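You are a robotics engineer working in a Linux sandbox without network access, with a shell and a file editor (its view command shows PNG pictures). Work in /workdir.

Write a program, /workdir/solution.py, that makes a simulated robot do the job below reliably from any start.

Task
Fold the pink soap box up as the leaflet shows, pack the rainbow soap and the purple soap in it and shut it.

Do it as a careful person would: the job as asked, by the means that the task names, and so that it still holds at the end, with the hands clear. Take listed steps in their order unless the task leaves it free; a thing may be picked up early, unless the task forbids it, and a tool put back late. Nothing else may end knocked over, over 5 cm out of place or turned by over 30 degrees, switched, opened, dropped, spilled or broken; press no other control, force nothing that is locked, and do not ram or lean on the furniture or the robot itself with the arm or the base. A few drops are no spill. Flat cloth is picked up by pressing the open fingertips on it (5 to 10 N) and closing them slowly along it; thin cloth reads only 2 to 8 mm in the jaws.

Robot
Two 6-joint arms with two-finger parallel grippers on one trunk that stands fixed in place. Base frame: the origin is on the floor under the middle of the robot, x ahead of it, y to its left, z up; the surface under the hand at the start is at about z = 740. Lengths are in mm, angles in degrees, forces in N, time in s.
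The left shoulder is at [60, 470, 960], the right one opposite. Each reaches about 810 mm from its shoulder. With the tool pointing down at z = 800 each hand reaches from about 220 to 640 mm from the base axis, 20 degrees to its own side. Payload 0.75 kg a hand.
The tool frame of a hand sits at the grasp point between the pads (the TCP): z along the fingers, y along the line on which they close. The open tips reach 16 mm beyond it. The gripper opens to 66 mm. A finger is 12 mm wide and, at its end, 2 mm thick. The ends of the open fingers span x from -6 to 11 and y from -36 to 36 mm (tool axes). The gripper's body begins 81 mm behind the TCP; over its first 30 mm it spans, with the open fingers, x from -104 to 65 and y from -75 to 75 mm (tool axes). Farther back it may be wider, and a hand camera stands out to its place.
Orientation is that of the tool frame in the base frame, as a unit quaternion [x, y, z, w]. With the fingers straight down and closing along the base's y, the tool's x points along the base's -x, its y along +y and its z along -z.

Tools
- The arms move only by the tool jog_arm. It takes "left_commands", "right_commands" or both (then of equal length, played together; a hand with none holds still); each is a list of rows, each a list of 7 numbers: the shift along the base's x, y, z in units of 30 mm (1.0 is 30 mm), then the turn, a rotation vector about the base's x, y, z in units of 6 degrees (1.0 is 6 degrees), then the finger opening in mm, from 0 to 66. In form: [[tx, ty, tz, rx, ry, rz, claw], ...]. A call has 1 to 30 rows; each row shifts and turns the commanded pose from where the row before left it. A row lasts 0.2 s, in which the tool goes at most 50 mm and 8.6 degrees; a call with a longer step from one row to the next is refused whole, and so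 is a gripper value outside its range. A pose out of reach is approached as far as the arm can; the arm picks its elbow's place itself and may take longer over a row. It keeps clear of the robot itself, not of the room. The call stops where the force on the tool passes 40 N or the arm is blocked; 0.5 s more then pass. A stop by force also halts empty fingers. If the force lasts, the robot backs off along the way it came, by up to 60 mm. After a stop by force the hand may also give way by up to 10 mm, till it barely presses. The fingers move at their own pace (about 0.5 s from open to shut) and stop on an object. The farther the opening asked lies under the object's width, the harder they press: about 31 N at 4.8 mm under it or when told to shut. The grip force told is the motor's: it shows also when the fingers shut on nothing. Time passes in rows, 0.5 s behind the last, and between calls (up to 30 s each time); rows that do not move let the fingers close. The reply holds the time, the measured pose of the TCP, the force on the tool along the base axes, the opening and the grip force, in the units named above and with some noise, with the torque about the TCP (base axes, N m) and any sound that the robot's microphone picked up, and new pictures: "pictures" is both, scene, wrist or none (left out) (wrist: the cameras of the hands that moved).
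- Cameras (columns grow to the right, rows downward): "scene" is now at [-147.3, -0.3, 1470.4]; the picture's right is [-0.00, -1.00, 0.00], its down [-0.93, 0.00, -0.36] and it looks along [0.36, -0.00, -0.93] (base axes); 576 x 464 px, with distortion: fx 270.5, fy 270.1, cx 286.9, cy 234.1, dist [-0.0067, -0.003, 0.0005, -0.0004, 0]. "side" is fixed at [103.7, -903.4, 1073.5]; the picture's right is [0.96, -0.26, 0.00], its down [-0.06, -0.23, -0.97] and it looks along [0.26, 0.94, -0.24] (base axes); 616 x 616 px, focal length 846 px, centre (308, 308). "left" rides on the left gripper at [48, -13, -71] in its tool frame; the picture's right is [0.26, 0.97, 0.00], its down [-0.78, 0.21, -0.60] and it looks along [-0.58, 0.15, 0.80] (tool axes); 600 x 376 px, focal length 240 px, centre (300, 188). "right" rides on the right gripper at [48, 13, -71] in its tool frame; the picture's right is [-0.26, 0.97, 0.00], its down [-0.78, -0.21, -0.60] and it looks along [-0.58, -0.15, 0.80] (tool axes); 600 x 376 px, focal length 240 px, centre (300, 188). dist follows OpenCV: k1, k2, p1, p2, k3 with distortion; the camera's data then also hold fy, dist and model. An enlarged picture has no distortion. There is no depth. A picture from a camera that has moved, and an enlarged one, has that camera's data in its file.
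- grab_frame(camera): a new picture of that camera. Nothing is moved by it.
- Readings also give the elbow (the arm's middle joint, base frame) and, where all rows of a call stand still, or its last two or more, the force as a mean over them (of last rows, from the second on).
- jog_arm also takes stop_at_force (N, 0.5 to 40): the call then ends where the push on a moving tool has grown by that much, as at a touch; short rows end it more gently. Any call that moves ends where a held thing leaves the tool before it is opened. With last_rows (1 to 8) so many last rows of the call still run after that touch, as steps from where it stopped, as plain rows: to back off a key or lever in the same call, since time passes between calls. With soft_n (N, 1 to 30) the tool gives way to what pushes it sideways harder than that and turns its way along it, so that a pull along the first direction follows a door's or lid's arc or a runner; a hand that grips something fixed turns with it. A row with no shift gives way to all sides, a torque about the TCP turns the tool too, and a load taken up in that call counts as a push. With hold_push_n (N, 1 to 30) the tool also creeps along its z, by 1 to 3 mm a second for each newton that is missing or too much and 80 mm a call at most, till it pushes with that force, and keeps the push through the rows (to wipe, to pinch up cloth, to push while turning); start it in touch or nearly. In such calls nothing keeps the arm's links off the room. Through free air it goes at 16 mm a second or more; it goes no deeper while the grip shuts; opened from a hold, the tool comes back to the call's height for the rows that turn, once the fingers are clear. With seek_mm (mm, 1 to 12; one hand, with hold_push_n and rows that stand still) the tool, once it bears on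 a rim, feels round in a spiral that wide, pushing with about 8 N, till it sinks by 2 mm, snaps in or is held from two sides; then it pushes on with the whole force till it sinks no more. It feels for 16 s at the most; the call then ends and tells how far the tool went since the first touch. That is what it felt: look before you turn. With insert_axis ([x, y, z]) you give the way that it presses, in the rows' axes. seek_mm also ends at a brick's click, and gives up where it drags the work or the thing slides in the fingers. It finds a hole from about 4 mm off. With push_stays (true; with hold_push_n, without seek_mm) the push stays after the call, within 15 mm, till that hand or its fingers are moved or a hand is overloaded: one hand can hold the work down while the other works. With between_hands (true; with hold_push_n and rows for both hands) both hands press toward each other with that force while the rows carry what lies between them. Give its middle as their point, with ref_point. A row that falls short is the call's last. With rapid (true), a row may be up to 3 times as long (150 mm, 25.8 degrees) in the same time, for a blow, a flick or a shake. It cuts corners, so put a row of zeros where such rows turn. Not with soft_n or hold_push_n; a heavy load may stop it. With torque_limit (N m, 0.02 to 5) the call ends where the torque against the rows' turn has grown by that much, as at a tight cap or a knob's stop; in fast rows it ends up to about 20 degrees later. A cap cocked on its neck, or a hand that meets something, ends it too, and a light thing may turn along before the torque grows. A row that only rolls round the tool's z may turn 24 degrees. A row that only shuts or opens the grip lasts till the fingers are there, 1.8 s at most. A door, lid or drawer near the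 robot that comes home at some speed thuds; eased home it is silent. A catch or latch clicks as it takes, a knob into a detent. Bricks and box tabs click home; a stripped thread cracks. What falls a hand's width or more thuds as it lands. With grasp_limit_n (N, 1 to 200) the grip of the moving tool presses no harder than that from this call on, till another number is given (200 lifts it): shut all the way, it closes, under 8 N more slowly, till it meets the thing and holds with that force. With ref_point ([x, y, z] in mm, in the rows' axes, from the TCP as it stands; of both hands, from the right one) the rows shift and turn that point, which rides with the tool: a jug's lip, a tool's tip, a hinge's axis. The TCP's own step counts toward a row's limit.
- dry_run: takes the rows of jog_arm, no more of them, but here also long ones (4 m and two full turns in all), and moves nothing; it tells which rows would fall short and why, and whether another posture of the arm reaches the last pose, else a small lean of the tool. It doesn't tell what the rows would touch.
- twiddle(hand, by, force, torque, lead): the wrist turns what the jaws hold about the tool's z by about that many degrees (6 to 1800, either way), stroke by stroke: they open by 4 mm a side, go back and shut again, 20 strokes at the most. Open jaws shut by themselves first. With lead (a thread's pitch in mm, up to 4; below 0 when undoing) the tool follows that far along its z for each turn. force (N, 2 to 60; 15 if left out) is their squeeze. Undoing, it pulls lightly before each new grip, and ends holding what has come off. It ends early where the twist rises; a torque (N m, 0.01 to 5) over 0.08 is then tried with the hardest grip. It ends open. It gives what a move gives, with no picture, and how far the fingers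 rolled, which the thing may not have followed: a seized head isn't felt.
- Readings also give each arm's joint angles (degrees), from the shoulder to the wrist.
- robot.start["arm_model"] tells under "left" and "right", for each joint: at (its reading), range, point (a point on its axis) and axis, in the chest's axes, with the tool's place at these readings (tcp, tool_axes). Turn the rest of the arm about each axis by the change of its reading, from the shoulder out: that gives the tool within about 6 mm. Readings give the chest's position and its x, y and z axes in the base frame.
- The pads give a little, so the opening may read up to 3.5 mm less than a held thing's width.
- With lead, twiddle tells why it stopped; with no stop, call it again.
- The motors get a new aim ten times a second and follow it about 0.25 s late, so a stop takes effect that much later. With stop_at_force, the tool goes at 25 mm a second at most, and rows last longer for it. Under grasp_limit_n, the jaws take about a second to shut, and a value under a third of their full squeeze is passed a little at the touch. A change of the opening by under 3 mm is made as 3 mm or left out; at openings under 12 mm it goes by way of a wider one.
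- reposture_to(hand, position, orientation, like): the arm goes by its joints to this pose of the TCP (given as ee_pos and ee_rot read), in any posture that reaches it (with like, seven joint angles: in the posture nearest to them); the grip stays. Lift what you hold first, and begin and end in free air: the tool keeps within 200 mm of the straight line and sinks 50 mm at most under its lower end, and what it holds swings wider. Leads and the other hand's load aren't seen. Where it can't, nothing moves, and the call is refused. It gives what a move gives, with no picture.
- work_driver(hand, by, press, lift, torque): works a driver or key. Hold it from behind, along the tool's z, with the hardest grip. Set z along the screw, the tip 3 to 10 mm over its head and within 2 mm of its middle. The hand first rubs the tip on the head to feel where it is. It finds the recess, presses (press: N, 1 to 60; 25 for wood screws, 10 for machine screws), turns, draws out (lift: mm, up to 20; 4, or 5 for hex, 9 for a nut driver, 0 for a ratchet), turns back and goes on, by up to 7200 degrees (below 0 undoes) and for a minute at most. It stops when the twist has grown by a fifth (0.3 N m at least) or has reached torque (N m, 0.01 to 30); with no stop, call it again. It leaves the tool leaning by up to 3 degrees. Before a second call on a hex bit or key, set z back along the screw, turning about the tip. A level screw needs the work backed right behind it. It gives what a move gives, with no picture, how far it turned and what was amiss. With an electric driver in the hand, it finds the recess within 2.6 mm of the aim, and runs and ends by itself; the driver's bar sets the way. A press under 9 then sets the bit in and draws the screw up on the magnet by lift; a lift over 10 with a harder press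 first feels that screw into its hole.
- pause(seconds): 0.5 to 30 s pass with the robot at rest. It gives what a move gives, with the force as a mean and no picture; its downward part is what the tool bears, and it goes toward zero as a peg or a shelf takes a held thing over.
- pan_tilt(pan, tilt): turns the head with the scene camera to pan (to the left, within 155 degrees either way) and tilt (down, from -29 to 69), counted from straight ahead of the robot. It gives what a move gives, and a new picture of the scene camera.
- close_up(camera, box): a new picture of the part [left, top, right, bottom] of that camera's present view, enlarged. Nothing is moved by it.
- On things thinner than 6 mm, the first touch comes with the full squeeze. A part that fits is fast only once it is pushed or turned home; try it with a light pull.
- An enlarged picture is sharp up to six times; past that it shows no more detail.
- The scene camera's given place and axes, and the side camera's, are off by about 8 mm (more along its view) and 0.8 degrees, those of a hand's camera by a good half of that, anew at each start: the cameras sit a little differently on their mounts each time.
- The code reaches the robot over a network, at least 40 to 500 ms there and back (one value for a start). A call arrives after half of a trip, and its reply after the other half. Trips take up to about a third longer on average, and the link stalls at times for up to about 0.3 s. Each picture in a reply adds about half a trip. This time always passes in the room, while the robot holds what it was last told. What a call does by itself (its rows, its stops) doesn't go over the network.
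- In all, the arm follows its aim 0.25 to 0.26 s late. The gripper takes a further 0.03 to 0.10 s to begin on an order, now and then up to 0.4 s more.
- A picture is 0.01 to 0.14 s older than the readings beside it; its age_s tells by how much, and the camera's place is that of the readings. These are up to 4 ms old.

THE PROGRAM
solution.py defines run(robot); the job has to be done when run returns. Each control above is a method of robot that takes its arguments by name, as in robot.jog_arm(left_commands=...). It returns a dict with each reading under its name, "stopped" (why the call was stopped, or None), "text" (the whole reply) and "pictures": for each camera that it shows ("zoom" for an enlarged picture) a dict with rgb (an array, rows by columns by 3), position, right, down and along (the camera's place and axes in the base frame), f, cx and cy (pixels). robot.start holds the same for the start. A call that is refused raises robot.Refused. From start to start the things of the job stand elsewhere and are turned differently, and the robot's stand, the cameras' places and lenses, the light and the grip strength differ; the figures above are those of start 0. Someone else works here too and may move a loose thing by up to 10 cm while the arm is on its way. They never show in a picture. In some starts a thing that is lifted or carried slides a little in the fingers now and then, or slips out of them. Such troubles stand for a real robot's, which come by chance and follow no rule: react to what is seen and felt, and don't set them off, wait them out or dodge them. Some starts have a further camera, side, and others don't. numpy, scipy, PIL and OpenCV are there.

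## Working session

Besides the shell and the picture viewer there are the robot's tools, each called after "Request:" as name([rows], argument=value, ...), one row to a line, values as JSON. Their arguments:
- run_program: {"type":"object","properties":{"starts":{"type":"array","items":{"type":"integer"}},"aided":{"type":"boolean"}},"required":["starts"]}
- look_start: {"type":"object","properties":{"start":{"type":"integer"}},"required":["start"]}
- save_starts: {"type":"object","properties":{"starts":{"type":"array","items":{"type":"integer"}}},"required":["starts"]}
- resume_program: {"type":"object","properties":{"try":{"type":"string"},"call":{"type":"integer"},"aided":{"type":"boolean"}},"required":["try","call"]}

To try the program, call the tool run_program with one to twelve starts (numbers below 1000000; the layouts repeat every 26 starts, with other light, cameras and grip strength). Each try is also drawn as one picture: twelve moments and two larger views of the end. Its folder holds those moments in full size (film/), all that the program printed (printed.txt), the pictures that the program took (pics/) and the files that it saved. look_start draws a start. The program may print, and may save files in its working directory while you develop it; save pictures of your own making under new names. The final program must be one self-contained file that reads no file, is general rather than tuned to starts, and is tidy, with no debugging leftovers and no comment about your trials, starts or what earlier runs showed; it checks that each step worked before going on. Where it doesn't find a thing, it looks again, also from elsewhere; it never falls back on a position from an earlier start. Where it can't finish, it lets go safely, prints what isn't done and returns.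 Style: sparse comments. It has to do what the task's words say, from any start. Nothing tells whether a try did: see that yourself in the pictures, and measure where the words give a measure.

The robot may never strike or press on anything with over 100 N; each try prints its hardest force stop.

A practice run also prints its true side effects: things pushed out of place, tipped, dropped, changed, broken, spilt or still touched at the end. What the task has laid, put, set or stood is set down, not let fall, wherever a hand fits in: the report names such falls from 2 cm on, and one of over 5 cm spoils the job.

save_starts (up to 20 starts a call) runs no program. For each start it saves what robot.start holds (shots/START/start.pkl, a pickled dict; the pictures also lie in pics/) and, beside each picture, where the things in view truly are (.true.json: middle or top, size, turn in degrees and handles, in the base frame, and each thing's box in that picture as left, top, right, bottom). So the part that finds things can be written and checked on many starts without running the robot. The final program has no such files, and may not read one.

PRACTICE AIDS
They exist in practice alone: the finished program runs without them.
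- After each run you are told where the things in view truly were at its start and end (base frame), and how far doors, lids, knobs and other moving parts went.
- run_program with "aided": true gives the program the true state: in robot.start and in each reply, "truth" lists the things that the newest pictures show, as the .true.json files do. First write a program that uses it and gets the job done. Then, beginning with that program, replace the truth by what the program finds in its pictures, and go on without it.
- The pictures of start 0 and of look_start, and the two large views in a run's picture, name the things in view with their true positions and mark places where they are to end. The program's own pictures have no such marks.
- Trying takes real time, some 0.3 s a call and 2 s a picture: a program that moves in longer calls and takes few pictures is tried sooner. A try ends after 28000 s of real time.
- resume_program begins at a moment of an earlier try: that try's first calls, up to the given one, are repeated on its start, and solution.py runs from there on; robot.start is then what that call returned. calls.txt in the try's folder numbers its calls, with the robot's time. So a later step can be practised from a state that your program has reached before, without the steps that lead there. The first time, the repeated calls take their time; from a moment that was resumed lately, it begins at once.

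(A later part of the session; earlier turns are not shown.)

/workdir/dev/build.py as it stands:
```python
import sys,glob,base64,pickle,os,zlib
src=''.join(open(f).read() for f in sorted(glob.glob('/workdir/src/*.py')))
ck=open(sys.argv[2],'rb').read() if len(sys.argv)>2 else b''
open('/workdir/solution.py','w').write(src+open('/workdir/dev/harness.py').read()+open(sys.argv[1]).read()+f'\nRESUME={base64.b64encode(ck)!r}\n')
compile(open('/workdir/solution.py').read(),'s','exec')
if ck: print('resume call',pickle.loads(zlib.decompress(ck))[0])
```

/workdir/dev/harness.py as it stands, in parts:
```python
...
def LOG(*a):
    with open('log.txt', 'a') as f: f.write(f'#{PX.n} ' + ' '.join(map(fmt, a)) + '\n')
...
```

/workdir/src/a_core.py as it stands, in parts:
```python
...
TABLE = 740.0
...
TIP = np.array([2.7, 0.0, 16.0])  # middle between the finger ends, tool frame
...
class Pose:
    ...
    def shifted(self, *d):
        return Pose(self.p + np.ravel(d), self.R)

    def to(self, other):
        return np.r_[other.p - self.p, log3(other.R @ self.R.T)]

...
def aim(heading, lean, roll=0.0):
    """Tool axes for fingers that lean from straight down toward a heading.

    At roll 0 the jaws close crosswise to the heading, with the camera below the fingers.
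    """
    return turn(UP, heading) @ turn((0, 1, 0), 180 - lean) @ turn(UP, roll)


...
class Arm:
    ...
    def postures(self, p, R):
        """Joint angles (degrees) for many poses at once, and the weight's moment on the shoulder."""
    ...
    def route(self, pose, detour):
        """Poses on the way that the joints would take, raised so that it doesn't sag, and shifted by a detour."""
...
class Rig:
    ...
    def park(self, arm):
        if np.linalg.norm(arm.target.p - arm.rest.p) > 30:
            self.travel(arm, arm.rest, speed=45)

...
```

```bash
cd /workdir; sed -n '/do right side/,/TROUBLE/p' runs/073_start0/log.txt | head -8 | cut -c1-200; sed -n '/do front/,$p' runs/073_start0/log.txt | grep -v "soap \|find_box" | head -48 | cut -c1-170
```

```text
#60 do right side [296.   -9.1 -55.3] 0.30 right [[90 [-38.0 24.0 -60.0 36.0 0.60]] [-1 [-28.0 0.0 -60.0 36.0 0.60]] [1 [-38.0 24.0 -60.0 36.0 0.60]]]
#62 locate right [[128 1.00] [130 1.00]] [ 2.2  2.2 -0.2] {} |  err [-4.8  5.1  0.5]
#65 locate right [[106 1.00] [106 1.00]] [ 2.1 -2.9  0.2] {} |  err [-3.7  4.3  0.5] at [304. -14. -55.   0.]
#68 STOP stopped in row 7 (left hand): the force on the tool passed its limit at 46 N (the readings True
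#68 TROUBLE stopped in row 7 (left hand): the force on the tool passed its limit at 46 N (the readings are from after the stop); the commanded pose is now the measured one |  at [302. -13. -55.   0.]
#75 do right side [295.9  -9.2 -55.3] 0.30 right [[90 [-38.0 24.0 -60.0 36.0 0.60]] [-1 [-28.0 0.0 -60.0 36.0 0.60]] [1 [-38.0 24.0 -60.0 36.0 0.60]]]
#77 locate right [[126 1.00] [126 1.00]] [2.9 1.4 0.9] {right side:-3.0} |  err [-3.2  5.1  0.4]
#80 locate right [[100 1.00] [102 1.00]] [ 0.2 -0.3  0.4] {} |  err [-2.9  4.9  0.5]
#194 do front wall [377.5  80.6 169.3] 0.02 left [[-90 [0.0 47.0 -60.0 36.0 0.60]] [-90 [0.0 68.0 -60.0 36.0 0.60]]]
#196 locate left [[48 1.00] [52 1.00]] [ 0.  -4.1  0.6] {} |  err [-5.5  3.5  1. ]
#199 locate left [[52 1.00] [52 1.00]] [-0.   0.3  0.6] {} |  err [-5.5  2.8  0.8]
#202 pressed [-1.5  2.8] | 
#210 pried [-14.3  35.8] 35.1 |  {IW:14.2 WT:32.2 FW:11.3}
#215 raised {IW:7.9 BW:1.4 WT:27.4 FW:9.9}
#220 [-6 58 20] [-8. 57.] |  {IW:3.1 BW:3.4 WT:21.2 FW:89.3 RFE:90.3 LFE:89.9} at [384.  72. 168.   3.]
#222 [-16 53 18] [-13.9  52.8] |  {BW:1.8 WT:27.3 FW:96.7 LFE:125 RFE:133 LS:75.6 RS:77.9} at [384.  72. 168.   1.]
#224 [-20 47 15] [-20.6  48.6] |  {IW:4.4 WT:30.8 FW:104 LFE:148 RFE:151 LS:69.7 RS:70.6}
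#227 [-13 42 14] [-18.8  46.6] |  {IW:6.7 WT:45.4 FW:101 LFE:126 RFE:125 LS:65.3 RS:65.5}
#230 [-4 39 14] [-3.3 43.6] |  {IW:-0.70 WT:79.3 FW:78.7 LFE:107 RFE:107 LS:70.1 RS:70.3}
#234 locate left [[110 1.00] [108 1.00]] [ 4.5 -7.1  0.7] {front wall:52.2 wall top:46.4} |  {IW:1.5 WT:43.8 FW:56.3 RFE:87.1 RS:71.2 LFE:86.9} err [-2.  -2.2  0.1]
#234 == curled t 561 real 830
#241 [[57 37] [29 58]] -1.7 3.4 0.90 [2.0 2] |  {BW:-0.0 LS:71.0}
#244 [[42 36] [14 57]] -0.44 -0.12 0.80 [2.1 1] |  {FW:66.8}
#246 [[28 33] [0 55]] 0.39 0.64 0.29 [2.2 0] |  {WT:49.9 FW:78.9}
#248 [[16 29] [-12 51]] -0.94 0.80 0.29 [1.5 0] |  {WT:51.8 FW:93.0 LFE:108 RFE:108 LS:73.1}
#252 [[7 24] [-21 44]] 2.3 2.3 0.79 [13.9 2] |  {WT:60.5 FW:96.2 IW:9.8 LFE:120 RFE:123 LS:77.1}
#254 STOP stopped in row 3 (left hand): the force on the tool passed its limit at 42 N (the readings True
#255 TROUBLE stopped in row 3 (left hand): the force on the tool passed its limit at 42 N (the readings are from after the stop); the commanded pose is now the measured o
#259 LAG left [ 3.5 -5.5  7.2]
#260 LAG right [ 1.3  4.6 14.7]
#262 survey {IW:1.3 WT:43.8 RFE:87.1 FW:56.3 LFE:86.9 RS:77.4} err [-7.4  3.7 -0.2]
#262 do front wall [379.6  74.7 166.8] 0.01 left [[-90 [0.0 47.0 -60.0 36.0 0.60]] [-90 [0.0 68.0 -60.0 36.0 0.60]]]
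#264 locate left [[0 0.94] [0 0.94]] [0. 0. 0.] {front wall:52.2 wall top:46.4} |  err [-7.4  3.7 -0.2]
#264 TROUBLE the box isn't where it was expected | 
#270 survey err [-7.3  3.7 -0.2]
#270 do front wall [379.7  74.7 166.8] 0.01 left [[-90 [0.0 47.0 -60.0 36.0 0.60]] [-90 [0.0 68.0 -60.0 36.0 0.60]]]
#272 locate left [[0 1.00] [0 1.00]] [0. 0. 0.] {front wall:52.2 wall top:46.4} |  err [-7.3  3.7 -0.2]
#272 TROUBLE the box isn't where it was expected | 
#278 survey err [-7.4  3.7 -0.1]
#278 do front wall [379.6  74.7 166.9] 0.01 left [[-90 [0.0 47.0 -60.0 36.0 0.60]] [-90 [0.0 68.0 -60.0 36.0 0.60]]]
#280 locate left [[0 0.99] [0 0.99]] [0. 0. 0.] {front wall:52.2 wall top:46.4} |  err [-7.4  3.7 -0.1]
#280 TROUBLE the box isn't where it was expected | 
#283 Traceback (most recent call last):
  File "solution.py", line 1831, in run
    experiment(job)
    ~~~~~~~~~~^^^^^
  File "solution.py", line 1841, in experiment
    job.work()
    ~~~~~~~~^^
  File "solution.py", line 1730, in work
    self.done.append(self.persist(lambda: self.advance(stages)).name)
                     ~~~~~~~~~~~~^^^^^^^^^^^^^^^^^^^^^^^^^^^^^^
  File "solution.py", line 1702, in persist
    raise Failed(str(trouble)) from None
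<run_path>.Failed: the box isn't where it was expected
```

```bash
cd /workdir; sed -n '/do front/,/== front_wall/p' runs/073_start10/log.txt | grep -v "soap \|find_box\|LAG" | cut -c1-150
```

```text
#152 do front wall [401.3  81.2 160.1] 0.01 left [[-90 [0.0 47.0 -60.0 36.0 0.60]] [-90 [0.0 68.0 -60.0 36.0 0.60]]]
#155 locate left [[76 0.86] [74 0.86]] [-0.2 -0.8 -1. ] {} |  err [-1.9  2.4 -0.3]
#158 locate left [[81 1.00] [82 1.00]] [ 0.   0.3 -0.9] {} |  err [-1.9  2.7 -0.5]
#161 pressed [-3.1  0. ] | 
#169 pried [-13.5  33.8] 35.1 |  {IW:13.3 WT:17.8 FW:14.4}
#174 raised {BW:1.1 IW:8.7 WT:14.3 FW:13.1}
#180 [-6 58 20] [-6.  58.9] |  {IW:6.5 WT:32.6 FW:79.1 LFE:86.5}
#183 [-16 53 18] [-16.3  53.7] |  {WT:34.5 FW:91.9 LFE:97.4 RFE:98.7}
#185 [-20 47 15] [-20.9  48.7] |  {IW:7.9 WT:46.6 FW:94.5 LFE:113 RFE:118 RS:78.8}
#188 [-13 42 14] [-20.   45.8] |  {IW:12.4 WT:58.4 FW:91.1 LFE:104 RFE:102}
#191 [-4 39 14] [13.9 30.7] |  {IW:7.4 WT:111 FW:28.0 LFE:79.8 RFE:79.9 LS:86.1 RS:86.0}
#195 locate left [[105 1.00] [109 1.00]] [-0.5 -2.4 -0.1] {front wall:52.7 wall top:61.2} |  {IW:2.9 WT:62.8 FW:51.9 LS:79.6 RS:79.8 LFE:81.0 RFE:81.1
#195 == curled t 468 real 684
#200 [[57 37] [29 58]] -0.49 0.52 0.90 [1.1 0] |  {BW:0.10}
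#202 [[42 36] [14 57]] -0.58 0.54 0.90 [0.09 0] | 
#205 [[28 33] [0 55]] -0.90 -0.46 0.29 [1.2 1] |  {WT:71.9 FW:59.5}
#207 [[16 29] [-12 51]] 0.78 0.07 0.29 [1.0 0] |  {WT:76.3 FW:69.1 LFE:83.7 RFE:83.7 LS:78.5}
#211 [[7 24] [-21 44]] 0.47 1.5 0.19 [3.2 2] |  {WT:79.5 IW:7.3 FW:79.2 LFE:98.9 RFE:98.5 LS:80.3}
#215 [[5 22] [-23 37]] -1.5 -0.93 1.4 [9.4 2] |  {WT:91.2 IW:9.6 FW:84.3 LFE:110 RFE:110 LS:90.1 RS:90.1}
#219 [[3 20] [-23 30]] 0.15 4.5 1.3 [17.5 2] |  {WT:94.8 IW:12.9 FW:82.1 LFE:106 RFE:105 LS:92.5 RS:92.5}
#223 [[2 17] [-21 23]] -0.99 10.6 4.1 [24.5 2] |  {WT:92.1 IW:17.9 LFE:104 RFE:104} at [403.  76. 160.   0.]
#225 STOP stopped in row 5 (left hand): the force on the tool passed its limit at 40 N (the readings True
#226 TROUBLE stopped in row 5 (left hand): the force on the tool passed its limit at 40 N (the readings are from after the stop); the commanded pose i
#233 survey {IW:6.9 WT:62.8 RFE:86.3 FW:51.8 RS:79.8 LFE:85.1} err [-2.   0.7  0.3]
#233 do front wall [402.   77.7 159.3] 0.02 left [[-90 [0.0 47.0 -60.0 36.0 0.60]] [-90 [0.0 68.0 -60.0 36.0 0.60]]]
#235 locate left [[32 1.00] [29 1.00]] [-1.4  3.7 -0.3] {front wall:53.6 wall top:95.0} |  {LS:79.6} err [-3.4  4.3  0.2]
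#238 locate left [[34 1.00] [33 1.00]] [ 1.1 -0.6  0.1] {} |  err [-2.3  3.7 -0.1]
#238 == curled t 532 real 780
#243 [[57 37] [29 58]] -0.93 -0.26 0.70 [1.3 0] | 
#245 [[42 36] [14 57]] -1.1 0.70 0.70 [2.3 0] | 
#248 [[28 33] [0 55]] -0.25 -0.73 0.09 [2.6 1] |  {WT:69.6 FW:56.2}
#250 [[16 29] [-12 51]] -0.48 -0.07 0.09 [1.7 0] |  {WT:74.8 FW:66.9}
#254 [[7 24] [-21 44]] 0.85 1.3 -0.41 [4.4 2] |  {WT:80.3 IW:12.2 FW:73.9 LFE:93.1 RFE:92.8 LS:80.7 RS:80.8}
#258 [[5 22] [-23 37]] 0.66 -0.63 0.54 [6.5 2] |  {WT:94.7 IW:13.9 FW:76.3 LFE:101 RFE:101 LS:91.0 RS:91.0}
#262 [[3 20] [-23 30]] -1.1 4.5 1.3 [14.9 2] |  {WT:92.1 IW:19.4 FW:79.6 LFE:104 RFE:104 LS:92.7 RS:92.7}
#266 [[2 17] [-21 23]] -2.5 10.6 3.9 [24.4 2] |  {WT:89.5 IW:23.5 FW:80.7}
#267 TROUBLE the front wall jams | 
#274 survey {RFE:86.3 WT:62.8 IW:9.5 FW:51.8 RS:79.8 LFE:85.1} err [-2.8  1.  -0.1] at [405.  76. 159.   0.]
#274 do front wall [402.2  77.  158.9] 0.02 left [[-90 [0.0 47.0 -60.0 36.0 0.60]] [-90 [0.0 68.0 -60.0 36.0 0.60]]]
#276 locate left [[30 1.00] [26 1.00]] [-1.7  2.2 -0.4] {front wall:51.5 wall top:95.0} |  {LS:79.6} err [-4.4  3.1  0. ]
#279 locate left [[23 1.00] [25 1.00]] [ 1.1 -0.3  0.1] {} |  err [-3.3  2.8 -0.2]
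#279 == curled t 590 real 861
#284 [[57 37] [29 58]] -1.1 0.36 0.70 [1.1 0] | 
#286 [[42 36] [14 57]] -1.3 1.1 0.70 [0.28 0] | 
#288 [[28 33] [0 55]] 0.59 -0.03 0.09 [0.64 0] |  {WT:66.4 FW:56.1}
#290 [[16 29] [-12 51]] 0.59 0.92 0.09 [1.1 0] |  {WT:72.4 FW:66.1}
#292 [[7 24] [-21 44]] 0.38 1.3 1.7 [1.3 0] |  {WT:79.7 IW:11.0 FW:75.4 LFE:96.0 RFE:95.5}
#296 [[5 22] [-23 37]] 0.44 -0.55 1.8 [8.7 2] |  {WT:92.6 IW:16.9 LFE:101 RFE:101 LS:90.8 RS:90.8}
#300 [[3 20] [-23 30]] -0.91 3.8 2.1 [14.7 2] |  {WT:90.7 IW:22.2 FW:78.9 LFE:104 RFE:104 LS:92.7 RS:92.7}
#304 [[2 17] [-21 23]] -2.1 10.0 5.4 [23.3 2] |  {WT:87.4 IW:27.3 FW:79.9}
#308 [[2 12] [-20 16]] -1.1 -5.3 0.94 [29.0 2] |  {FW:88.1 IW:67.6 WT:91.4 RFE:89.4 LFE:89.3 RS:90.0 LS:89.9}
#312 [[2 9] [-19 11]] -1.5 -0.88 0.70 [3.8 2] | 
#314 rock -9 0 2.6 25.4 0 |  {IW:63.2 WT:93.8}
#316 rock -7 0 2.0 13.0 0 |  {IW:104 FW:89.2 WT:70.6 RS:88.0 LS:88.0}
#318 rock -5 15 1.2 13.2 0 |  {IW:106 WT:72.8}
#320 TEXT [heard: click, click stops so far: 1, the hardest at 40 N]
#320 rock -4 0 2.6 8.6 2 |  {IW:98.4 WT:82.2}
#323 locate left [[40 0.98] [42 0.94]] [-2.7 -1.6 -0.1] {} |  {IW:97.0} err [-5.   2.2 -0.5]
#325 == front_wall t 643 real 950
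```

```bash
cd /workdir; cat > dev/x21.py <<'EOF'
def experiment(job):
    rig = job.rig; rng = np.random.default_rng(0); out = []
    for arm in rig.arms: rig.park(arm)
    for k in range(420):
        arm = rig.arms[k % 2]
        heading = -arm.sign * rng.uniform(-60, 130); lean = rng.choice([12, 22, 29, 36, 45]); roll = rng.choice([180, 90, -90, 0])
        R = aim(heading, lean, roll); y = arm.sign * rng.uniform(-100, 350); z = TABLE + rng.choice([3, 3, 40, 90])
        end = Pose((400, y, z), R)
        q = arm.postures(end.p[None], R[None])[0][0]
        if not (q[2] > 25 and abs(q[5]) < 160 and 15 < q[4] < 120 and abs(q[3]) < 140): continue
        way = arm.route(end.shifted(0, 0, 100), np.zeros(3)) + [end]
        way += [end.shifted(-12 * i, 0, 0) for i in range(1, 19)]
        now, rows = arm.sent, []
        for p in way[:30]:
            t = p * Pose(-TIP); d = now.to(t); now = t
            rows.append([*map(float, d[:3] / 30), *map(float, np.degrees(d[3:]) / 6), 0.0])
        try:
            r = job.robot.dry_run(**{arm.name + '_commands': rows})
        except job.robot.Refused as e:
            LOG('refused', str(e)); continue
        out.append((arm.name, heading, lean, roll, [(p.p, p.R) for p in way[:30]], r['text']))
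    pickle.dump(out, open('dry.pkl', 'wb'))
EOF
python3 dev/build.py dev/x21.py
```

```text
(no output)
```

Request:
run_program(starts=[0], aided=true)

```text
start 0: the program ran to its end; ended at 30 s after 301 calls; force stops 0; side effects: none; picture: runs/074_start0/film.png
truly, at the start (base frame, mm): pink soap box middle [259.0, 41.0, 741.0], turned -102.0 degrees; rainbow soap middle [352.0, -259.0, 758.0], turned -169.0 degrees; pink soap box inside top [260.0, 41.0, 743.0], turned -102.0 degrees; purple soap middle [363.0, -354.0, 758.0], turned -176.0 degrees; pink soap box lid middle [390.0, 12.0, 741.0], turned to -0.0 degrees (shut 90.0, open 0.0); pink soap box back wall middle [327.0, 26.0, 741.0], turned to -0.0 degrees (shut 90.0, open 0.0); pink soap box right lid wing middle [371.0, -80.0, 741.0], turned to 0.0 degrees (shut 90.0, open 0.0); pink soap box lid flap middle [448.0, -1.0, 741.0], turned to 0.0 degrees (shut 90.0, open 0.0); pink soap box right back ear middle [303.0, -75.0, 741.0], turned to 0.0 degrees (shut 90.0, open 0.0); pink soap box left lid wing middle [412.0, 104.0, 741.0], turned to 0.0 degrees (shut 90.0, open 0.0); pink soap box left back ear middle [348.0, 128.0, 741.0], turned to 0.0 degrees (shut 90.0, open 0.0); pink soap box right side middle [236.0, -61.0, 741.0], turned to 0.0 degrees (shut 90.0, open 0.0); pink soap box left side middle [281.0, 144.0, 741.0], turned to 0.0 degrees (shut 90.0, open 0.0); pink soap box front wall middle [190.0, 56.0, 741.0], turned to -0.0 degrees (shut 90.0, open 0.0); pink soap box left front ear middle [212.0, 158.0, 741.0], turned to 0.0 degrees (shut 90.0, open 0.0); soap board middle [358.0, -307.0, 743.0], turned -173.0 degrees
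truly, at the end (base frame, mm): pink soap box middle [259.0, 41.0, 741.0], turned -102.0 degrees; rainbow soap middle [352.0, -259.0, 758.0], turned -169.0 degrees; pink soap box inside top [260.0, 41.0, 743.0], turned -102.0 degrees; purple soap middle [363.0, -354.0, 758.0], turned -176.0 degrees; soap board middle [358.0, -307.0, 743.0], turned -173.0 degrees; pink soap box left side middle [281.0, 144.0, 741.0], turned to 0.0 degrees (shut 90.0, open 0.0); pink soap box left back ear middle [348.0, 128.0, 741.0], turned to 0.0 degrees (shut 90.0, open 0.0); pink soap box left front ear middle [212.0, 158.0, 741.0], turned to 0.0 degrees (shut 90.0, open 0.0); pink soap box left lid wing middle [412.0, 104.0, 741.0], turned to 0.0 degrees (shut 90.0, open 0.0); pink soap box right lid wing middle [371.0, -80.0, 741.0], turned to 0.0 degrees (shut 90.0, open 0.0)
truly, parts that move: pink soap box lid turns from 90 (shut) to 0 (open) degrees: -0 at the start, -0 to -0 on the way, -0 at the end; pink soap box back wall turns from 90 (shut) to 0 (open) degrees: -0 at the start, -0 to -0 on the way, -0 at the end; pink soap box right lid wing turns from 90 (shut) to 0 (open) degrees: 0 at the start, 0 to 0 on the way, 0 at the end; pink soap box lid flap turns from 90 (shut) to 0 (open) degrees: 0 at the start, 0 to 0 on the way, 0 at the end; pink soap box right back ear turns from 90 (shut) to 0 (open) degrees: 0 at the start, 0 to 0 on the way, 0 at the end; pink soap box left lid wing turns from 90 (shut) to 0 (open) degrees: 0 at the start, 0 to 0 on the way, 0 at the end; pink soap box left back ear turns from 90 (shut) to 0 (open) degrees: 0 at the start, 0 to 0 on the way, 0 at the end; pink soap box right side turns from 90 (shut) to 0 (open) degrees: 0 at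 the start, 0 to 0 on the way, 0 at the end
```

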